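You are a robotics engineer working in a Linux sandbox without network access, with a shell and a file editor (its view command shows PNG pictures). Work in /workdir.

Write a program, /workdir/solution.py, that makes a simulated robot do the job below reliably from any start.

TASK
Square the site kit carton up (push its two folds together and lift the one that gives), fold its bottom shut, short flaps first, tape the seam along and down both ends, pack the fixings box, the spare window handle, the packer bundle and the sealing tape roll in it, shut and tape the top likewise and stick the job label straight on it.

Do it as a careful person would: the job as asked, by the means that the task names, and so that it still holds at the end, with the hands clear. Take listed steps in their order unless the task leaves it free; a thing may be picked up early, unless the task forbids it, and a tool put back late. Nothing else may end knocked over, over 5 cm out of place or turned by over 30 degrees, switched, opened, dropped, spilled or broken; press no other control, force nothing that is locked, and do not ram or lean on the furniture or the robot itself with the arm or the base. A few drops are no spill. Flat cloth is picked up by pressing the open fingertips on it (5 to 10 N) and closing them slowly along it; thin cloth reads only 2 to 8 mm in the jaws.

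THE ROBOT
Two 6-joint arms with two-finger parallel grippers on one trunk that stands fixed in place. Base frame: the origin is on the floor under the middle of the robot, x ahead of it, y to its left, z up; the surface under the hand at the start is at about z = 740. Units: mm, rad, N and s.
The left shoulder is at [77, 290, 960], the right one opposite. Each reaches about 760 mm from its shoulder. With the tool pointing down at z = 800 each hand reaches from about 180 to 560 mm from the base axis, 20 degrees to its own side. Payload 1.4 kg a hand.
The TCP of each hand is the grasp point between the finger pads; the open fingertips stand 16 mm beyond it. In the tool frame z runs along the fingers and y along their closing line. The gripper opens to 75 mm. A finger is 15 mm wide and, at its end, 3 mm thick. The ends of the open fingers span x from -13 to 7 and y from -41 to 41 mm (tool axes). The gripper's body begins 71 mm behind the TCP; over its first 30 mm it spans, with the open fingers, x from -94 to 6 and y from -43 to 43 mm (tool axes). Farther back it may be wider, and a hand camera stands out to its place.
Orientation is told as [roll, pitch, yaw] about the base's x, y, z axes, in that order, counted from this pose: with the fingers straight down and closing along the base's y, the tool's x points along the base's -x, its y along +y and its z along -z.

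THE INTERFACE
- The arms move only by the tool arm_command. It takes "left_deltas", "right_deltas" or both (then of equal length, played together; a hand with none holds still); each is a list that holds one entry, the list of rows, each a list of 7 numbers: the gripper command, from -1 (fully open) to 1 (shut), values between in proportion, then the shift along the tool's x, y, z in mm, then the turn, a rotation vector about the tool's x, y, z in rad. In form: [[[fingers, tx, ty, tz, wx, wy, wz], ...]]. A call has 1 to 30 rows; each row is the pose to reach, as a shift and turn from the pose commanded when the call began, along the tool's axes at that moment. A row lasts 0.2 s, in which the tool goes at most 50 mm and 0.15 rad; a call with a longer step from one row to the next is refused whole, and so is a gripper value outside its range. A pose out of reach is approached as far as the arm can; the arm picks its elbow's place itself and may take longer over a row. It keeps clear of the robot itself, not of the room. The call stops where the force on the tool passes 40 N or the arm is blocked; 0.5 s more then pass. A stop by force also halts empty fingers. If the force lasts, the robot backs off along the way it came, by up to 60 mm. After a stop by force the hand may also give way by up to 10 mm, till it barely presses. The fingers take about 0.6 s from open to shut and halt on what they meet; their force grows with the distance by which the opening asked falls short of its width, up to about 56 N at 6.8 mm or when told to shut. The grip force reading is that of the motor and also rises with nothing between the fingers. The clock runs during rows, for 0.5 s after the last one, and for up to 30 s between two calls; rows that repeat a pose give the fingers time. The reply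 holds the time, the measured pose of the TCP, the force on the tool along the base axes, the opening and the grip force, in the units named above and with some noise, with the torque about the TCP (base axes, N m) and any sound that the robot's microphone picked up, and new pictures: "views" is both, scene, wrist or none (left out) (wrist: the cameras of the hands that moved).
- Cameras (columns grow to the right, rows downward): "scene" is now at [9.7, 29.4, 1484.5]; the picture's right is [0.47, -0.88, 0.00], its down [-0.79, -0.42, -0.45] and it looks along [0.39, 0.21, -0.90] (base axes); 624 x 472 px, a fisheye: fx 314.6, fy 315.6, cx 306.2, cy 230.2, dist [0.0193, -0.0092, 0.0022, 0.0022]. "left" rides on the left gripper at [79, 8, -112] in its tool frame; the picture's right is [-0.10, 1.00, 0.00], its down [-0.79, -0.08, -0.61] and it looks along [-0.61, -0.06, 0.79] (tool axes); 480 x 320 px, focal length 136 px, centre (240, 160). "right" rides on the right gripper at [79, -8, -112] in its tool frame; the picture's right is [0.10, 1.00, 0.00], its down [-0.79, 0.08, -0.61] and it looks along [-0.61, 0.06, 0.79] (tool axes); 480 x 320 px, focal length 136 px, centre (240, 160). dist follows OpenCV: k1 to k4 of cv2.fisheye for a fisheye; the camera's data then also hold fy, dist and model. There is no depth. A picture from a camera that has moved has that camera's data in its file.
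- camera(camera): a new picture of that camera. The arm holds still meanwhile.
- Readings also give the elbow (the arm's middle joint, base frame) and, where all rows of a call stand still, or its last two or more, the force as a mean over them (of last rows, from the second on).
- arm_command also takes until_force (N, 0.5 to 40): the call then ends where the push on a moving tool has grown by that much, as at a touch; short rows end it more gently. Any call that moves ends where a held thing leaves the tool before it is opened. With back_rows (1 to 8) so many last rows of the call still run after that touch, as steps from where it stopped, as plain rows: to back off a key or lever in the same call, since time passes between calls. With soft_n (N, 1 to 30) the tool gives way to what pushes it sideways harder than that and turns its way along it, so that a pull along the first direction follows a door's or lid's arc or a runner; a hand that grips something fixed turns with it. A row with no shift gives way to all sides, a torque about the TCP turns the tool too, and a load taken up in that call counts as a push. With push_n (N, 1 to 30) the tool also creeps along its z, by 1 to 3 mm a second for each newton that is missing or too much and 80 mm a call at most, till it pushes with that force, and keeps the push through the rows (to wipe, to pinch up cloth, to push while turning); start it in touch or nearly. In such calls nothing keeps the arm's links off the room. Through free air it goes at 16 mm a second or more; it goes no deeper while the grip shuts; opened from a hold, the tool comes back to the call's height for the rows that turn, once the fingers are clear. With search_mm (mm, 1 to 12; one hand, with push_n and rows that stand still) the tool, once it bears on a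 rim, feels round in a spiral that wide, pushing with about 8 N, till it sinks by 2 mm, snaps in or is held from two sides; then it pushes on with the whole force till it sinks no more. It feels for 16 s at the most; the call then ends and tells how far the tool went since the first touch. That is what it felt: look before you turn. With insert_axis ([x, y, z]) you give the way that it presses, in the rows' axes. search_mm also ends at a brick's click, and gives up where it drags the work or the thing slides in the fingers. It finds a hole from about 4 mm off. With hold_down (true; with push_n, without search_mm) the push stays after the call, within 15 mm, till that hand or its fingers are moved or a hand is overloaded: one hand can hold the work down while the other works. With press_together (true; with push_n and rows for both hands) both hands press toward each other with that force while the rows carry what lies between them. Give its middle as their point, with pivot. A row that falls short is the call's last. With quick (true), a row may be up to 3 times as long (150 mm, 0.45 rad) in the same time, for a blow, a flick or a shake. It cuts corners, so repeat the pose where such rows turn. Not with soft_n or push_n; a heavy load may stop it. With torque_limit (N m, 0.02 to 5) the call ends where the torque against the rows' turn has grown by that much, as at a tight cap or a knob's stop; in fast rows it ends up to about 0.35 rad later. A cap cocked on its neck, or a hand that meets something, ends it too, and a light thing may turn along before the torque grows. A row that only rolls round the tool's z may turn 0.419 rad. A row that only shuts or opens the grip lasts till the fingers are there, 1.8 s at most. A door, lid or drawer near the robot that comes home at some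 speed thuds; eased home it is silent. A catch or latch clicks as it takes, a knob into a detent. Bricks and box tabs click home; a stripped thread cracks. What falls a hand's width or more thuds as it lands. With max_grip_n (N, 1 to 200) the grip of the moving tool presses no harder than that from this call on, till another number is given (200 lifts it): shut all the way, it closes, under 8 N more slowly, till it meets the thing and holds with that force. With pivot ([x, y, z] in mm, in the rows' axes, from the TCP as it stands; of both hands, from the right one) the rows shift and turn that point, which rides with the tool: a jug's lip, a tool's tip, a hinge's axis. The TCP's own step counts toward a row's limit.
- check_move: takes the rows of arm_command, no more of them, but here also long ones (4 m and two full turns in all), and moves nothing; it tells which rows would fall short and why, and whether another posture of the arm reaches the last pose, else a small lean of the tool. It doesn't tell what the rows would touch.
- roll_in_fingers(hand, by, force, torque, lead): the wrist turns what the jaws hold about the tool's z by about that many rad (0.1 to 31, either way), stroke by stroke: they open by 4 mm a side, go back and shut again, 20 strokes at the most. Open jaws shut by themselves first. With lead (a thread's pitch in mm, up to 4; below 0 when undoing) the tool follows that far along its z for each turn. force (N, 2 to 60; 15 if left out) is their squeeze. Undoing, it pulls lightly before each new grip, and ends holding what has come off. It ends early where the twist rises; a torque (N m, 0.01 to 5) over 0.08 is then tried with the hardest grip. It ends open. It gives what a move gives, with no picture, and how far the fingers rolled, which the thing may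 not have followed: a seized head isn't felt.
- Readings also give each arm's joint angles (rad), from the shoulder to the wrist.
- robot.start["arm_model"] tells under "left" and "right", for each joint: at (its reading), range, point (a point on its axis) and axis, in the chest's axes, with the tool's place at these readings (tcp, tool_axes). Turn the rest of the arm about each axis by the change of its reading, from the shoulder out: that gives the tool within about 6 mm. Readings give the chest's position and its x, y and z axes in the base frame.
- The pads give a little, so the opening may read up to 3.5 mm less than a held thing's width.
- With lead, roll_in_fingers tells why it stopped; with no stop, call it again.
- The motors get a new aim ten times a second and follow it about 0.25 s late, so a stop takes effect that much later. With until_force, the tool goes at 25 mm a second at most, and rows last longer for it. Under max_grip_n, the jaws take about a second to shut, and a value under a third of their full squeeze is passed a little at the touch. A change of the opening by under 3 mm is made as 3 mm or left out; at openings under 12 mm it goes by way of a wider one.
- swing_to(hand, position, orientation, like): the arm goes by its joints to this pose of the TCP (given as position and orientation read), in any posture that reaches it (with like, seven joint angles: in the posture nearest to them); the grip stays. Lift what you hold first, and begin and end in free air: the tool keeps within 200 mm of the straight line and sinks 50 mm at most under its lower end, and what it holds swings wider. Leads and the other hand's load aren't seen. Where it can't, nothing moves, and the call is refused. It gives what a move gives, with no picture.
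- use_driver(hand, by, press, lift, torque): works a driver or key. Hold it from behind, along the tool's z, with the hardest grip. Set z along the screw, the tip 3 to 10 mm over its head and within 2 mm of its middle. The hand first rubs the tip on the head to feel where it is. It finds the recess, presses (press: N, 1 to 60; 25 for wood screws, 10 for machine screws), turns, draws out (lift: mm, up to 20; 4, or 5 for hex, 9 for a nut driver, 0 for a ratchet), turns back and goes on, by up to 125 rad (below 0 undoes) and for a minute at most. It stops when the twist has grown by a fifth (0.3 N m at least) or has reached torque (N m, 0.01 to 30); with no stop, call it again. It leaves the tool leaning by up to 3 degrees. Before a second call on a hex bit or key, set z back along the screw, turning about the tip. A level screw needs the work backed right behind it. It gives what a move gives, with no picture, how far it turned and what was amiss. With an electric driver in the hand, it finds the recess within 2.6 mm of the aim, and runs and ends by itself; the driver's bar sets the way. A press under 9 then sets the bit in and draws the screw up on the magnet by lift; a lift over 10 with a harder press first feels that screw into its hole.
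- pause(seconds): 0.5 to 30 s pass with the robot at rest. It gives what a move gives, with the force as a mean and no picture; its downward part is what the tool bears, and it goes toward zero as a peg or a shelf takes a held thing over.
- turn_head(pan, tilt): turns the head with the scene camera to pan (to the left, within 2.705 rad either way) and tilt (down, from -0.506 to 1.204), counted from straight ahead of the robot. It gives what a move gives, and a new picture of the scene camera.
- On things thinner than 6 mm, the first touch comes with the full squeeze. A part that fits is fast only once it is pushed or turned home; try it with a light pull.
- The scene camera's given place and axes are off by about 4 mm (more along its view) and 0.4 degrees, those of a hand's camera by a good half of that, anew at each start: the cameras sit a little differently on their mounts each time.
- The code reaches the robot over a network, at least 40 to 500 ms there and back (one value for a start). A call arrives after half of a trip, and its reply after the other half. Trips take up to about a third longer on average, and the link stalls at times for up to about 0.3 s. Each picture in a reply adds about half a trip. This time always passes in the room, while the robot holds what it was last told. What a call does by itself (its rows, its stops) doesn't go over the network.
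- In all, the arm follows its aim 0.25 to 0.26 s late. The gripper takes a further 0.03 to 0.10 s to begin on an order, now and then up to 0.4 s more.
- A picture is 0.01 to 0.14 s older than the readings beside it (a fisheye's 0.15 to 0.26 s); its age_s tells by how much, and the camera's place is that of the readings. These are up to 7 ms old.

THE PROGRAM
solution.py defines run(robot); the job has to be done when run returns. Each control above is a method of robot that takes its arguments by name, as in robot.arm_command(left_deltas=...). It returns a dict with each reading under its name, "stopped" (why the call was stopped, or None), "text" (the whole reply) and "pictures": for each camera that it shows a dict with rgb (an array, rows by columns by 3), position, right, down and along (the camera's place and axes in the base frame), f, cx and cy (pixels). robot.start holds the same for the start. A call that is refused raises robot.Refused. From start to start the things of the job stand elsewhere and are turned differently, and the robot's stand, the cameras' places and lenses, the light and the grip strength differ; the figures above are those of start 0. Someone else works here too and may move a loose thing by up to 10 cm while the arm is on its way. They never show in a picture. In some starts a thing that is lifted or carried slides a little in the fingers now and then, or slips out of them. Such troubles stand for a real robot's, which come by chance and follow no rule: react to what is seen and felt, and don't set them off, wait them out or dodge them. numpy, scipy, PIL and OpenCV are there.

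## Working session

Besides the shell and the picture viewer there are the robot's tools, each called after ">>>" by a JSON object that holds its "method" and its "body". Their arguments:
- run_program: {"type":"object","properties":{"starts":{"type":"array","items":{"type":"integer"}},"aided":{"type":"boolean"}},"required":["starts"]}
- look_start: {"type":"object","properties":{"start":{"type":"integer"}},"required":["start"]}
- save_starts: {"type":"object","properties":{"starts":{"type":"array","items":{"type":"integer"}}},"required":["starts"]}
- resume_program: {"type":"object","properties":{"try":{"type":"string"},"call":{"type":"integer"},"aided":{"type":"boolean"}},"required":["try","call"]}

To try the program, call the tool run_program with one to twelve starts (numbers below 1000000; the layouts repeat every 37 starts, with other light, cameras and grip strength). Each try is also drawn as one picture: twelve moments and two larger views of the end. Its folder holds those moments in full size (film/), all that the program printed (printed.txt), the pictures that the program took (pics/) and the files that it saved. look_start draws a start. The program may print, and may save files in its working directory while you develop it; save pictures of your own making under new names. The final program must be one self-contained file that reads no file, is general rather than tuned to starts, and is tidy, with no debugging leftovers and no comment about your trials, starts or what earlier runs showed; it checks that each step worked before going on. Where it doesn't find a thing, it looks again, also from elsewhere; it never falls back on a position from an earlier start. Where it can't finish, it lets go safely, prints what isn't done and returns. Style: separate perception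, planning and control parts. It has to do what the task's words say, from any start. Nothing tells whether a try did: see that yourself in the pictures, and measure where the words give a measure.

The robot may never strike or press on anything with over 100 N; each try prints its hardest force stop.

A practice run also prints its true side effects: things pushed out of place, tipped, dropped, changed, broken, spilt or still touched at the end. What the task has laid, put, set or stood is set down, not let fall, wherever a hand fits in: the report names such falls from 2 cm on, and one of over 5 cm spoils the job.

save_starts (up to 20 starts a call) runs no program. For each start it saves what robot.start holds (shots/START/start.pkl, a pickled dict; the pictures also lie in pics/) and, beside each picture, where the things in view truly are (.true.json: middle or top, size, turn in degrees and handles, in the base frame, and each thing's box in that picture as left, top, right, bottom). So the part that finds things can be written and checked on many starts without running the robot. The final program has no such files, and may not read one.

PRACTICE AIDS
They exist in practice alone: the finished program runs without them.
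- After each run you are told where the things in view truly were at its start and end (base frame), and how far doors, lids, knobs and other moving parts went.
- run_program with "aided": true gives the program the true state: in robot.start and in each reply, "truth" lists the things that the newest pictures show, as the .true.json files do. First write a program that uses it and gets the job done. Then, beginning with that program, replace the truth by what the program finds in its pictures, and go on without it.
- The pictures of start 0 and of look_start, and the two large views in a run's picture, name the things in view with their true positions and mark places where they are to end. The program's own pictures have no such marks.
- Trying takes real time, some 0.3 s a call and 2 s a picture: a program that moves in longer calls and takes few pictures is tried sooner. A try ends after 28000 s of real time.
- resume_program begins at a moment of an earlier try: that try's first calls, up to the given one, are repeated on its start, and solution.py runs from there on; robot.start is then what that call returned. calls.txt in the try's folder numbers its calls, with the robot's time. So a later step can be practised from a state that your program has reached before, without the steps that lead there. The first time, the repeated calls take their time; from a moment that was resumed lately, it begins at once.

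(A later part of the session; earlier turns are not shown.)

```bash
cd /workdir && cat prog/70_job.py
```

```text
# --------------------------------------------------------------------------------------
# The job
# --------------------------------------------------------------------------------------

Held = namedtuple("Held", "thing grasp")  # the thing as it lay before it was picked up


class Workshop:
    """Keeps track of the things, and handles them: it looks, plans, moves and checks."""

    def __init__(self, robot):
        self.arms = Arms(robot)
        self.eyes = Eyes(robot, self.arms)
        self.skills = Skills(self.arms)
        self.bench = None
        self.things = {}  # what lies or stands on the bench, by name
        self.held = {}  # by hand
        self.maybe = []  # what else the carton may have become
        self.lost = []  # things that have slipped or been moved, and are yet to be found
        self.homes = {}  # where each thing was first picked up, by name
        self.packed = []

    @property
    def plan(self):
        return Planner(self.bench, self.things)

    def others(self, *names):
        return [thing for name, thing in self.things.items() if name not in names]

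    def boxes(self, *names):
        return boxes_of(self.others(*names)) + bench_top()

    def seek(self, expected, picture, anywhere=False):
        """Finds a thing: as it should be, near there, folded otherwise, anywhere on the bench, and
        with the head turned. Each way that it has to go on, it asks less of the fit."""
        def tries():
            if not anywhere:
                yield 0.78, find(picture, expected, others, 0)
                yield 0.64, find(picture, expected, others, 130, kind in GRIPS)
                yield 0.6, find(picture, refolded(expected[0]), others, 130)
            for pan, enough in ((None, 0.6), (0.3, 0.5), (-0.6, 0.5)):
                yield enough, find(self.eyes.head(pan) if pan else picture, middle, others, 660, True)

        kind, best = expected[0].kind, Choice(0.0, None)
        others = self.others(kind.name)
        middle = [thing.moved(thing.spot._replace(x=self.bench.spot.x - 80, y=self.bench.spot.y))
                  for thing in expected]
        for enough, found in tries():
            best = max(best, found, key=lambda choice: choice.merit)
            if best.merit >= enough - 0.1 * (kind in GRIPS):
                break
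        return best.option_or(f"the {kind.name} is not seen")

    def survey(self):
        for hand in SIDE:
            self.arms.swing(hand, resting(hand))
        self.bench = self.eyes.find_bench()
        picture = self.eyes.head()
        back = Thing(LEAFLET, self.bench.spot._replace(x=self.bench.spot.x + BENCH_DEPTH / 3))
        self.things[LEAFLET.name] = search(picture, back, [], 250, LEAFLET.yaws)[0]
        for kind in (LYING, GUN, FEEDER, *CONTENTS):
            unplaced = Thing(kind, self.bench.spot, (2.0,) if kind is LYING else ())
            self.things[kind.name] = self.seek([unplaced], picture, anywhere=True)
        if slots_favour(picture, self.things["carton"]) < 0:
            self.things["carton"] = turned_round(self.things["carton"])

    def calibrate(self):
        for hand in SIDE:
            sightings = []
            for pose in viewpoints(hand):
                self.arms.travel(hand, pose, self.boxes())
                sightings.append(self.eyes.sighting(hand))
            self.arms.rest(self.boxes())
            calibration, fit = fit_hand(hand, sightings, [self.bench, *self.others()])
            note('cal',hand,fit.support,fit.points,fit.values[:6]*1000,fit.values[6:9])
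            expect(fit.support > 0.4, f"the {hand} hand's pictures do not agree with the head's")
            self.arms.calibration[hand] = calibration

    def look(self, name="carton"):
        """Finds one thing for sure and the others as far as they show, with the arms out of sight."""
        self.arms.rest(self.boxes())
        picture = self.eyes.head()
        self.things["carton"] = self.seek([self.things["carton"], *self.maybe], picture)
        self.maybe = []
        while self.lost:
            self.find_again(self.lost[-1], picture)
            self.lost.pop()
        for thing in self.others("carton", LEAFLET.name):
            others = self.others(thing.kind.name)
            found, fit = refine([picture], thing, others)
            if thing.kind.name == name:
                found = self.seek([thing], picture)
            elif fit.points < 30 or fit.support < 0.6:
                found = fit.points >= 30 and find(picture, [thing], others, 130, True).option
            self.things[thing.kind.name] = found or thing
        note('look',[(n[:4],np.array(t.spot).round().tolist()) for n,t in self.things.items()])
        return self.things[name]

    def find_again(self, thing, picture):
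        """A thing that was lost over the open carton and doesn't lie beside it is in it."""
        carton = self.things["carton"]
        if carton.kind is UPRIGHT and thing.kind in CONTENTS and gap_on_bench(*(
                each.boxes()[0] for each in (carton, thing))) < 0:
            beside = find(picture, [thing], self.others(thing.kind.name), 220, True)
            if beside.merit < 0.65:
                self.packed.append(thing.kind)
                return
        self.things[thing.kind.name] = self.seek([thing], picture)

    def confirm(self, thing, hand=None):
        """Checks that a thing has not been moved while the hands came. With a hand's camera,
        it gives the thing as that hand has to meet it."""
        others = self.others(thing.kind.name)
        if hand:
            found, fit = refine([self.eyes.wrist(hand)], thing, others)
            note('confirm',thing.kind.name,hand,np.array(found.spot)-thing.spot,fit.support,fit.points)
            if fits(fit) and apart(found.spot, thing.spot) < 18:
                return found
        if has_moved(self.eyes.head(), thing, others) or hand and fit.support < 0.3 and fit.points > 30:
            if thing.kind.name != "carton":
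                self.lost.append(thing)
            raise Trouble(f"the {thing.kind.name} has been moved")
        return thing

    def approach(self, aims, opening=0.0):
        self.arms.fingers(**dict.fromkeys(aims, opening))
        for hand, aim in aims.items():
            self.arms.travel(hand, aim.pose, self.boxes())

    def pick(self, hand, thing, grasp):
        self.approach({hand: Aim(raised(compose(thing.frame, grasp), HOVER))},
                      min(GRIPS[thing.kind].width + 22, WIDE_OPEN))
        thing = self.confirm(thing, hand)
        self.skills.grip(hand, thing, grasp)
        self.held[hand] = Held(self.things.pop(thing.kind.name).moved(thing.spot), grasp)
        self.homes.setdefault(thing.kind.name, thing.spot)
        self.skills.lift(hand, HOVER)
        expect(self.holds(hand), f"the {thing.kind.name} has slipped")

    def holds(self, hand):
        return self.arms.asked[hand] == 0 and self.arms.opening(hand) > GRIPS[self.held[hand].thing.kind].width - 7

    def put(self, hand, target):
        thing, grasp = self.held[hand]
        pose = compose(target, grasp)
        self.arms.travel(hand, raised(pose, 45), self.boxes())
        self.skills.set_down(hand, pose, 45)
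        self.things[thing.kind.name] = thing.moved(spot_of(target))
        del self.held[hand]

    def move_thing(self, way):
        """Carries out a transfer or a drag."""
        if isinstance(way, Transfer):
            self.pick(way.hand, way.thing, way.grasp)
            self.put(way.hand, way.target)
        else:
            self.approach({press.hand: pressing_on(press, way.thing.spot, 40) for press in way.presses})
            self.confirm(way.thing)
            self.skills.drag(way)
            self.things[way.thing.kind.name] = way.thing.moved(way.spot)

    def shift(self, choice):
        hold, landed = choice.option_or("no hold is found for the carton")
        note('shift',choice.merit,np.array(landed.spot),hold[-2:])
        carton = self.things["carton"]
        if isinstance(hold, FlapHold):
            self.approach({"left": by_the_flap(hold, 0, 55)}, 44.0)
        else:
            self.approach({hand: beside(hand, hold) for hand in SIDE})
        self.confirm(carton)
        self.things["carton"], self.maybe = landed, [carton]
        if isinstance(hold, FlapHold):
            self.skills.move_by_the_flap(hold)
        else:
            self.skills.shift(hold)

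    def bring(self, spot_for):
        """Carries the standing carton until it is where a planner's method wants it."""
        for _ in range(5):
            carton = self.look()
            spot = spot_for(self.plan, carton)
            if spot == carton.spot:
                return carton
            self.shift(self.plan.carry(carton, spot))
        raise Trouble("the carton does not get to its place")

    def withdraw(self):
        """Stops pushing, puts back what the hands hold, and takes them clear."""
        self.arms.relax()
        for hand in list(self.held):
            if not self.holds(hand):
                thing, grasp = self.held.pop(hand)
                self.arms.load[hand] = NOTHING
                self.lost.append(thing.moved(spot_of(compose(self.arms.pose(hand), seen_from(grasp, BASE)))))
        for hand in SIDE:
            if hand in self.held:
                self.put(hand, self.held[hand].thing.frame)
            elif 3 < self.arms.opening(hand) and self.arms.asked[hand] == 0:
                self.arms.fingers(**{hand: min(self.arms.opening(hand) + 15, WIDE_OPEN)})
        self.arms.rest(self.boxes())


class Job(Workshop):
    """The steps of the job. Each starts from what it sees, so that it can be tried again."""

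    def __init__(self, robot):
        super().__init__(robot)
        self.pinch = None  # how the label is held

    def prepare(self):
        self.survey()
        self.calibrate()

    def make_room(self):
        for _ in range(10):
            self.look()
            way = self.plan.clearing()
            if way is None:
                return
            self.move_thing(way)

    def square(self):
        for _ in range(6):
            lying = self.look()
            if lying.angles[0] > 86:
                return
            spot = self.plan.squaring_spot(lying) if lying.angles[0] < 12 else lying.spot
            if spot != lying.spot:
                self.move_thing(self.plan.drag(lying, spot).option_or("the flat carton can't be dragged"))
                continue
            self.approach({hand: before_fold(hand, lying) for hand in SIDE})
            lying = self.confirm(lying)
            self.things["carton"] = lying._replace(angles=(90.0,))
            self.skills.open_up(lying)
        raise Trouble("the carton does not stay square")

    def turn(self, to, ways):
        """Tips the carton over, by the planner's method for the way it stands, until it is of a kind."""
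        for _ in range(3 * len(ways) + 1):
            carton = self.look()
            if carton.kind is to:
                return
            self.shift(ways[carton.kind](self.plan, carton))
        raise Trouble("the carton does not turn over")

    def turn_bottom_up(self):
        self.turn(UPSIDE_DOWN, {LYING: Planner.stand_up})

    def turn_upright(self):
        self.turn(UPRIGHT, {UPSIDE_DOWN: Planner.tip_on_end, ON_END: Planner.tip_upright})

    def fold_short_flaps(self):
        carton = self.bring(Planner.folding_spot)
        self.approach({hand: on_short_flap(hand, carton, min(carton.angles[:2]), gap=22) for hand in SIDE})
        carton = self.confirm(carton)
        self.things["carton"] = carton._replace(angles=(85.0, 85.0, *carton.angles[2:]))
        self.maybe = [carton]
        angles = np.linspace(min(carton.angles[:2]), OVERBEND[carton.kind], 13)
        expect(self.skills.bend_flaps(on_short_flap, carton, angles, 30), "the short flaps do not go down")

    def crease(self, carton, side):
        def start():
            return carton.angles[2 if side > 0 else 3]

        crease = self.plan.crease(carton, side).option_or("a long flap is out of reach")
        self.approach({crease.hand: creasing(crease, carton, start(), 55)}, 44.0)
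        carton = self.confirm(carton)
        rests = (CREASE_REST, carton.angles[3]) if side > 0 else (carton.angles[2], CREASE_REST)
        self.things["carton"] = carton._replace(angles=(*carton.angles[:2], *rests))
        self.skills.crease(crease, carton, start())

    def fold_long_flaps(self):
        if min(self.look().angles[:2]) < 70:
            self.fold_short_flaps()
        carton = self.bring(Planner.taping_spot)
        for side in uncreased(carton):
            self.crease(carton, side)
            carton = self.look()
        start = min(carton.angles[2:])
        self.approach({hand: on_long_flap(hand, carton, start, gap=25) for hand in SIDE})
        carton = self.confirm(carton)
        if not self.skills.bend_flaps(on_long_flap, carton, np.linspace(start, 90, 7), 10):
            self.things["carton"] = carton._replace(angles=(60.0, 60.0, *carton.angles[2:]))
            raise Trouble("the long flaps do not go down")
        self.things["carton"] = carton._replace(angles=(88.0, 88.0, LONG_FLAP_REST, LONG_FLAP_REST))

    def lay_gun_to_hand(self):
        for _ in range(3):
            gun = self.look(GUN.name)
            if self.plan.to_hand(gun) > 0.5:
                return gun
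            self.move_thing(self.plan.gun_to_hand().option_or("the tape gun is out of reach"))
        raise Trouble("the tape gun can't be laid to hand")

    def taped(self):
        carton = self.look()
        seam, end = tape_share(self.eyes.head(), carton)
        note('taped',seam,end,np.array(carton.angles))
        return min(carton.angles) > 75 and seam > 0.8 and end > 0.5

    def tape(self):
        if not self.taped():
            self.run_the_gun_over()
            self.withdraw()
            expect(self.taped(), "the tape does not lie along the seam and down the end")

    def run_the_gun_over(self):
        self.lay_gun_to_hand()
        carton = self.bring(Planner.taping_spot)
        self.pick("right", self.things[GUN.name], TAPING_GRASP)
        self.approach({"left": astride_seam(carton, 70)}, WIDE_OPEN)
        carton = self.confirm(carton)
        expect(self.skills.hold_shut(carton, astride_seam) < 20, "the flaps do not stay down")
        taping = Taping(self.arms, carton)
        self.arms.travel("right", taping.aim(80, -140, 20, 85).pose, self.boxes())
        taping.find_carton()
        taping.up_the_far_end()
        self.skills.follow({"left": [astride_seam(carton, 0), astride_seam(carton, 35)]})
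        self.arms.fingers(left=0.0)
        self.skills.follow({"left": [beside_seam(carton, 45)]}, 12)
        self.skills.hold_shut(carton, beside_seam)
        taping.along_the_seam()
        taping.down_the_near_end()
        self.things["carton"], self.maybe = carton._replace(angles=SHUT), [carton]
        expect(taping.cut(), "the tape is not cut")
        self.skills.follow({"left": [beside_seam(carton), beside_seam(carton, 50)]})
        self.arms.rest(self.boxes(), ["left"])

    def pack(self, kind):
        for _ in range(4):
            carton = self.look() if self.packed else self.bring(Planner.packing_spot)
            if kind in self.packed:
                return
            self.look(kind.name)
            way = self.plan.packing(kind)
            if way.target.p[2] == TABLE:
                self.move_thing(way)
                continue
            self.pick(way.hand, way.thing, way.grasp)
            height = OVER_FLAPS - way.target.p[2]
            self.arms.travel(way.hand, above(compose(way.target, way.grasp), height), self.boxes())
            frame, berth = self.confirm(carton).frame, seen_from(carton.frame, way.target)
            self.skills.set_down(way.hand, compose(compose(frame, berth), way.grasp), height,
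                                 BERTHS[kind].aside * frame.R[:, 1])
            del self.held[way.hand]
            self.packed.append(kind)
            return
        raise Trouble(f"the {kind.name} can't be brought into reach")

    def put_gun_back(self):
        for _ in range(3):
            gun = self.look(GUN.name)
            if near(gun.spot, self.homes[GUN.name], 32, 18):
                return
            self.move_thing(self.plan.gun_home(self.homes[GUN.name]).option_or("the tape gun's place is out of reach"))
        raise Trouble("the tape gun is not back in its place")

    def take_label(self):
        carton = self.bring(Planner.labelling_spot)
        pinch = self.plan.labelling(carton).option_or("the label is out of reach")
        feeder = self.look(FEEDER.name)
        self.approach({pinch.hand: pinching(pinch, label_frame(feeder), *LABEL_PEEL[0], back=50)}, 32.0)
        frame = label_frame(self.confirm(feeder, pinch.hand))
        self.skills.peel_label(pinch, frame)
        self.approach({pinch.hand: pinching(pinch, compose(rim(carton), pinch.place), *LABEL_LAY[0])})
        left_behind = find_label(self.eyes.head(), frame)[1]
        note('feeder',left_behind.support,left_behind.points)
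        expect(left_behind.points < 20 or left_behind.support < 0.6, "the label has stayed on its feeder")
        self.pinch = pinch

    def lay_label(self):
        """The other hand presses the label's far part on before the fingers let its end go."""
        pinch, carton = self.pinch, self.things["carton"]
        if self.arms.asked[pinch.hand] > 0:
            return
        if self.arms.at_rest(pinch.hand):
            carton = self.look()
            self.approach({pinch.hand: pinching(pinch, compose(rim(carton), pinch.place), *LABEL_LAY[0])})
        target, other = compose(rim(self.confirm(carton)), pinch.place), OTHER[pinch.hand]
        for way in LABEL_LAY:
            self.arms.settle(pinch.hand, pinching(pinch, target, *way), 2, step=4)
        self.approach({other: on_label(other, carton, target, 35, 50)})
        self.skills.press_label(other, carton, target, 35)
        self.skills.let_label_go(pinch, target)
        self.skills.follow({other: [on_label(other, carton, target, 35, 50)]})

    def label_on(self, carton):
        target = compose(rim(carton), self.pinch.place)
        label, fit = find_label(self.eyes.head(), target)
        note('label',np.array(label.spot)-spot_of(target),fit.support,fit.points)
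        expect(fits(fit), "the label is not seen on the carton")
        return pose_of(label.spot, target.p[2])

    def press_label_on(self):
        carton, hand = self.look(), OTHER[self.pinch.hand]
        label = self.label_on(carton)
        self.approach({hand: on_label(hand, carton, label, 48, 50)})
        for x in range(48, -49, -16):
            self.skills.press_label(hand, carton, label, x)
            self.skills.follow({hand: [on_label(hand, carton, label, x, 22)]})
        carton = self.look()
        skew = wrap(spot_of(self.label_on(carton)).yaw - carton.spot.yaw, 180)
        if abs(skew) > 6:
            print(f"The label has stuck {abs(skew):.0f} degrees askew.")

    def steps(self):
        shutting = (("fold the {} short flaps", self.fold_short_flaps),
                    ("fold the {} long flaps", self.fold_long_flaps), ("tape the {}", self.tape))
        return [("find the things", self.prepare),
                ("make room", self.make_room),
                ("square the carton up", self.square),
                ("turn its bottom up", self.turn_bottom_up),
                *((what.format("bottom"), step) for what, step in shutting),
                ("turn it upright", self.turn_upright),
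                *(("pack the " + kind.name, functools.partial(self.pack, kind)) for kind in CONTENTS),
                *((what.format("top"), step) for what, step in shutting),
                ("put the tape gun back", self.put_gun_back),
                ("take the label", self.take_label),
                ("lay it on the carton", self.lay_label),
                ("press it on", self.press_label_on)]

    def attempt(self, step, tries=5):
        """Runs a step, and after a trouble takes the hands clear and runs it again."""
        for n in range(tries):
            try:
                if n:
                    self.withdraw()
                return step()
            except (Trouble, self.arms.robot.Refused) as trouble:
                say('TROUBLE',trouble)
                complaint = str(trouble)
        raise Trouble(complaint)

    def leave(self):
        """Leaves an unfinished job as tidy as it can be left."""
        for step in (self.withdraw, self.put_gun_back) if GUN.name in self.homes else (self.withdraw,):
            with contextlib.suppress(Trouble):
                self.attempt(step, 2)


def run(robot):
    job = Job(robot)
    steps = job.steps()
    for n, (_, step) in enumerate(steps):
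        try:
            job.attempt(step)
        except Trouble as trouble:
            job.leave()
            print(f"Stopped because {trouble}. Not done:", "; ".join(name for name, _ in steps[n:]))
            return
    print("The carton is packed, taped and labelled.")
```

```bash
cd /workdir && cat prog/45_moves.py
```

```text
# --------------------------------------------------------------------------------------
# Planning: how the hands work on the things
# --------------------------------------------------------------------------------------

NO_FORCE = np.zeros(3)


class Aim(namedtuple("Aim", "pose force at", defaults=[NO_FORCE, None])):
    """A pose of the tool in which it pushes with a force at a point, by default at the TCP."""

    @property
    def point(self):
        return self.pose.p if self.at is None else self.at

    def shifted(self, by):
        return Aim(Pose(self.pose.p + by, self.pose.R), self.force, self.point + by)


def touching(frame, place, along, closing, force=NO_FORCE, contact=FINGERTIP):
    """The aim that brings a point of the tool to a place; all but that point are in the frame."""
    R, at = frame.R @ tool_axes(along, closing), point(frame, *place)
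    return Aim(Pose(at - R @ contact, R), frame.R @ force, at)


def both(aim, values):
    """A path for each hand, with one aim for each of the values."""
    return {hand: [aim(hand, value) for value in values] for hand in SIDE}


# Squaring up: the left fingertips stop the fold that stays, the right ones lift the other.

FLAT_FOLDS = {"left": -LENGTH / 2 * X, "right": (LENGTH / 2 + WIDTH) * X}


def at_fold(hand, frame, place, push=0.0, down=0.0):
    s = SIDE[hand]
    return touching(frame, place, leaning(35 if s > 0 else -12, 6), -X, (s * push, 0, -down))


def before_fold(hand, lying):
    angle = lying.angles[0] if hand == "right" and lying.angles[0] >= 12 else 0
    aim = opening_up(hand, lying.frame, FLAT_FOLDS[hand] - 22 * SIDE[hand] * X, angle)
    return Aim(raised(aim.pose, 0 if angle else 50))


def opening_up(hand, frame, start, angle):
    """The aim when the walls stand at an angle; start is where the fingertips met their fold."""
    def by_angle(*pairs):
        return np.interp(angle, pairs[::2], pairs[1::2])

    wall, normal = np.array([cos(angle), 0, sin(angle)]), np.array([-sin(angle), 0, cos(angle)])
    force = by_angle(0, 1, 55, 4) * normal - by_angle(0, 18, 10, 16, 30, 9, 60, 6, 105, 5, 145, 2) * wall
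    if hand == "right":
        return touching(frame, start + WIDTH * (wall - X),
                        leaning(by_angle(30, -12, 100, 25), by_angle(30, 6, 100, 24)), -X, force,
                        FINGERTIP + by_angle(20, 0, 70, 20) * np.array([0, 0.42, -1]))
    return touching(frame, start + max(angle - 100, 0) * np.array([-4, 0, 2.5]),
                    leaning(by_angle(40, 35, 90, 50), 7), -X,
                    (-force[0], 0, -4) if angle <= 100 else NO_FORCE)


# Moving the open carton, which a squeeze would skew: the left hand pinches a long bottom flap,
# turned in the flap's plane. Where it can't come level with the flap, it starts at a slant.

FlapHold = namedtuple("FlapHold", "carton spot turn slant")


def by_the_flap(hold, share, back=0.0, weight=0.0):
    """The aim at a share of the way from where the carton lies or stands to standing at the spot."""
    start, lying = hold.carton.spot, 90.0 * (hold.carton.kind is LYING)
    if lying:
        start = Spot(*point(hold.carton.frame, WIDTH * cos(hold.carton.angles[0]), 0, 0)[:2], start.yaw)
    tipped = np.interp(share, (0, 0.7), (lying, 0))
    height = (TO_SIDE * sin(tipped) + TO_FLAP_EDGES * cos(tipped)
              + np.interp(share, (0.1, 0.3, 0.8, 1), (0, 25, 25, 0)))
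    level = pose_of(between(start, hold.spot, np.interp(share, (0.2, 0.8), (0, 1))), TABLE + height)
    slanted = level.R @ about_x(min(tipped, lying - hold.slant) if lying else 0)
    pinched = point(level, *about_x(tipped) @ (0, (WIDTH + CARD) / 2, HEIGHT / 2 + FLAP - 20))
    return Aim(Pose(pinched + back * slanted @ UP, slanted @ tool_axes(leaning(hold.turn, 0), Y)),
               weight * UP, level.p)


# Turning over and carrying: the carton hangs between the two shut grippers' tips and swings
# about them. A pivot is a frame between the tips, with its y axis towards the left hand.

Hold = namedtuple("Hold", "start end half lift sweep pitches", defaults=[0.0, None])
CARTON_WEIGHT, SQUEEZE = 2.0, 8.5
SWEEP = 60.0  # how far the tools pitch along with a carton that swings


def clamping(hand, pivot, half, pitch, squeeze=0.0, bear=0.0):
    s = SIDE[hand]
    return touching(pivot, s * half * Y, (cos(pitch), -0.85 * s, -sin(pitch)), Y, (0, -s * squeeze, bear))


def swinging(hand, hold, share, squeeze=0.0):
    """The aim at a share of the way from lifting the carton to setting it down."""
    top = hold.end.p[2] + hold.lift
    pivot = blend(hold.start, hold.end, np.interp(share, (0.1, 0.75), (0, 1)))
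    pivot.p[2] = np.interp(share, (0, 0.5 if hold.sweep else 0.15, 0.75, 1),
                           (hold.start.p[2], top, top, hold.end.p[2]))
    pitch = hold.pitches[hand] + np.interp(share, (0.1, 0.7), (0, hold.sweep))
    return clamping(hand, pivot, hold.half, pitch, squeeze,
                    np.interp(share, (0, 0.1, 0.9, 1), (0, 1, 1, -1)) * CARTON_WEIGHT / 2 * (squeeze > 0))


def beside(hand, hold, at_end=False):
    """A fingertip's width from the carton, before the hold or after it."""
    return clamping(hand, hold[at_end], hold.half + 28, hold.pitches[hand] + at_end * hold.sweep)


def pivot_in(thing, place, turn=0.0):
    return compose(thing.frame, Pose(np.array(place, float), about_z(turn)))


BALANCE = 12.0  # from the walls' middle towards the open flaps, once the bottom is shut


def tipping_on_end(carton, spot):
    return Hold(pivot_in(carton, (-70, 0, TO_FLAP_EDGES - BALANCE)),
                pivot_in(Thing(ON_END, spot), (-BALANCE, 0, TO_END + 70)),
                TO_SIDE, 41.0, SWEEP)


def tipping_upright(carton, spot):
    lever = BALANCE + 32
    return Hold(pivot_in(carton, (-lever, 0, TO_END)), pose_of(spot, TABLE + TO_SHUT_FACE + lever),
                TO_SIDE, 68.0, SWEEP)


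def carrying(carton, spot, by_ends):
    """The upright carton, which may be packed, is slid."""
    place, turn = (0, 0, WALL_MIDDLE[carton.kind] + 25), 90 if by_ends else 0
    return Hold(pivot_in(carton, place, turn), pivot_in(carton.moved(spot), place, turn),
                TO_END if by_ends else TO_SIDE, 0.0 if carton.kind is UPRIGHT else 10.0)


# Folding the flaps, both of a pair at once so that the pushes cancel out.

OVERBEND = {UPSIDE_DOWN: 150.0, UPRIGHT: 142.0}  # the short flaps spring back by two fifths of this


def on_short_flap(hand, carton, angle, push=0.0, gap=0.0):
    """The open tube stands across, so that the pads' ends can push: they don't slide, which
    would let it skew. Later the left hand has the near flap, the right hand the far one."""
    end, share = -SIDE[hand] * X, min(angle / 135, 1)
    along, face = flap_axes(end, angle)
    place = (LENGTH / 2 * end + (SHORT_HINGE - HEIGHT / 2) * UP + (CARD + 1.5 + gap) * face
             + np.interp(angle, (45, 120), (58, 47)) * along)
    if carton.kind is UPSIDE_DOWN:
        tilt = np.interp(angle, (0, 60, 150), (38, 30, 12))
        return touching(rim(carton), place - 28 * Y, leaning(SIDE[hand] * tilt, 5), -X, -push * face)
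    if hand == "left":
        return touching(rim(carton), place, leaning(40 - 23 * share, 0), Y, -push * face,
                        (-9, 0, 16))
    return touching(rim(carton), place + 22 * min(2 * share, 1) * Y, leaning(-10 * share, 35 - 11 * share),
                    heading(180 + 45 * share), -push * face)


# A long flap's new crease is stiff and then gives way suddenly, so that the carton would slide
# off between two pushes. Each is first broken by a hand that pinches the flap and bears down.

Crease = namedtuple("Crease", "hand side turn")
CREASED, CREASE_REST, LONG_FLAP_REST = 48.0, 22.0, 53.0


def creasing(crease, carton, angle, back=0.0, down=0.0):
    along, face = flap_axes(crease.side * Y, angle)
    place = crease.side * WIDTH / 2 * Y + CARD / 2 * face + (FLAP - 20 + back) * along
    aim = touching(rim(carton), place, sin(crease.turn) * X - cos(crease.turn) * along,
                   crease.side * face, contact=np.zeros(3))
    return Aim(aim.pose, -down * UP, rim(carton).p)


def on_long_flap(hand, carton, angle, push=0.0, gap=0.0):
    side = SIDE[hand] * Y
    along, face = flap_axes(side, angle)
    place = WIDTH / 2 * side - 10 * X + (CARD + 1.5 + gap) * face + np.interp(angle, (30, 90), (58, 55)) * along
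    return touching(rim(carton), place, leaning(20, -SIDE[hand] * 35), Y, -push * face)


def astride_seam(carton, up=0.0, down=0.0):
    """The left hand's open fingertips, one on each long flap."""
    return touching(rim(carton), (0, 0, CARD + up), leaning(45, 0), Y, -down * UP, (5, 0, 16))


def beside_seam(carton, up=0.0, down=0.0):
    return touching(rim(carton), (0, 52, CARD + up), leaning(10, -50), Y, -down * UP)


# Taping: the gun's roller runs up the far end, along the seam and down the near end.

ROLLER, ROLLER_RADIUS = np.array([141.5, -50.5, 29.0]), 12.0
TAPING_GRASP = Pose(np.array([-55.0, -16.5, 26.0]), tool_axes(leaning(15, 0), -Y))


def with_roller(carton, place, slope, force=NO_FORCE):
    """The roller's middle at a place in the rim's frame, the handle at a slope above the seam."""
    nose = np.array([cos(slope), 0, -sin(slope)])
    gun = np.array([nose, cross(-Y, nose), -Y]).T
    tool = compose(Pose(np.array(place, float) - gun @ ROLLER, gun), TAPING_GRASP)
    return Aim(compose(rim(carton), tool), rim(carton).R @ force, point(rim(carton), *place))


def seam_slope(x):
    return float(np.interp(x, (-55, 78), (43, 84)))


# Picking things up. For each: its width, where it may be gripped, how far the fingertips stay
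# above its base, how far the jaws may lean, the hardest grip that it takes, and its weight.

Grip = namedtuple("Grip", "width xs y above lean force weight")
GRIPS = {FIXINGS: Grip(50.0, (0, -18, 18, -36, 36), 0.0, 7.0, 16.0, 20.0, 1.5),
         HANDLE: Grip(13.0, (18, 36, 52), -7.0, 3.0, 24.0, 45.0, 1.5),
         BUNDLE: Grip(29.0, (0, -18, 18, -34, 34), 0.0, 7.0, 18.0, 25.0, 0.6),
         ROLL: Grip(54.0, (0,), 0.0, 6.0, 0.0, 18.0, 0.4),
         GUN: Grip(23.0, (-62,), -16.5, 10.0, 45.0, 200.0, 5.3)}


HOVER = 60.0


def above(pose, height):
    """Over a pose. High up, a tool that points straight down is pitched out to spare the wrist."""
    pitch = np.interp(height, (HOVER, 150), (0, 16)) if abs(pose.R[2, 0]) < 0.1 else 0
    return Pose(pose.p + height * UP, pose.R @ about_y(-pitch))


@functools.cache
def grasps(kind, loose=False):
    """Poses of the tool in a thing's frame, the most upright and central first. Loose ones
    reach farther, but the thing may shift as the jaws close."""
    grip, found = GRIPS[kind], []
    tilts = (0, -15, 15, -30, 30, -45, 45, -60, 60) if loose else (0, -9, 9, -18, 18, -28, 28, -40, 40)
    leans = np.linspace(-grip.lean, grip.lean, 2 * math.ceil(grip.lean / 12) + 1) if loose else (0,)
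    for tilt, lean in sorted(itertools.product(tilts, leans), key=lambda pair: abs(pair[0]) + 3 * abs(pair[1])):
        for x, turn in itertools.product(grip.xs, (0, 180)):
            R = about_x(lean) @ about_y(tilt) @ about_z(turn) @ TOOL_DOWN
            lowest = min((R @ (edge, side * grip.width / 2, 16))[2] for edge in (-13, 7) for side in (-1, 1))
            found.append(Pose(np.array([x, grip.y, grip.above - lowest]), R))
    return found


# What lies in the carton has to stay below or between the swings of the short flaps. For each
# thing: places along the carton, the place across it, the height above its floor, and the step
# across that takes it away from what it is likeliest to catch on.

FLOOR = 2 * CARD + 0.5
Berth = namedtuple("Berth", "xs across height aside")
BERTHS = {FIXINGS: Berth((0,), -32, 0, 3), HANDLE: Berth((-25, -16), 22, 0, 5),
          BUNDLE: Berth((40, 46), 46, 0, -3), ROLL: Berth((0, 8, -8), -22, 32, 4)}


def berths(carton, kind):
    """Frames for setting a thing down, tipped so that the gripper leans away from the flap."""
    xs, across, height, _ = BERTHS[kind]
    return [compose(carton.frame, Pose(np.array([x, across, FLOOR + height + GRIPS[kind].width / 2 * sin(lean)]),
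                                       about_x(math.copysign(lean, across))))
            for lean in ((0,) if kind is HANDLE else (8, 12, 16)) for x in xs]


# Dragging: shut fingertips press on a thing, pitched away from the shoulder, and slide it.

Press = namedtuple("Press", "hand place pitch roll")


def pressing_on(press, spot, up=0.0, down=0.0):
    place = point(pose_of(spot), *press.place) + up * UP
    out = heading(bearing(place - shoulder(press.hand)))
    return touching(BASE, place, sin(press.pitch) * out - cos(press.pitch) * UP, press.roll * out, -down * UP)


def press_places(thing, spot):
    """Where hands may press on a thing: both for the flat carton, so that it can be turned."""
    if thing.kind is not LYING:
        grip, top = GRIPS[thing.kind], max(points[:, 2].max() for _, points in thing.kind.build())
        return [{hand: (x, grip.y, top)} for hand in SIDE for x in grip.xs]
    yaw, middle = (thing.spot.yaw + spot.yaw) / 2, np.array([WIDTH / 2, 0, 2 * CARD])
    return [{hand: np.clip(middle + SIDE[hand] * half * heading(90 - yaw + skew) - near * heading(-yaw),
                           (-95, -105, 0), (245, 105, 9)) for hand in SIDE}
            for half, near, skew in ((125, 0, 0), (150, 20, 0), (165, 40, 10), (165, 40, 25), (125, 40, -20))]


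# Labelling: one hand pinches the label's free end and lays it, the other presses it on.

Pinch = namedtuple("Pinch", "hand turn roll place")
LABEL_PEEL = ((0, 0, 10), (0, 16, 10), (7, 46, 10), (7, 96, 10))  # along, up, tilt
LABEL_LAY = ((9, 80, 5), (9, 45, 5), (6, 30, 12), (2, 16, 20), (0, 8, 26))


def label_frame(feeder):
    return pose_of(feeder.spot, TABLE + FEEDER_HEIGHT)


# On either long flap, half way along it, and either way round, in the rim's frame.
LABEL_PLACES = [Pose(np.array([0, y, CARD]), about_z(yaw)) for y in (33, -33) for yaw in (0, 180)]


def pinching(pinch, frame, x, up, tilt, back=0.0):
    """The jaws above and below the free end of a label that would lie in that frame."""
    along = cos(tilt) * heading(pinch.turn) - sin(tilt) * UP
    place = np.array([x - LABEL_LENGTH / 2, -22 * sin(pinch.turn), up]) - back * along
    return touching(frame, place, along, pinch.roll * UP, contact=np.zeros(3))


def on_label(hand, carton, label, x, up=0.0, down=0.0):
    place = rim(carton).R.T @ (point(label, x, 0, up) - rim(carton).p)
    return touching(rim(carton), place, leaning(8, -35 * SIDE[hand]), Y, -down * UP)
```

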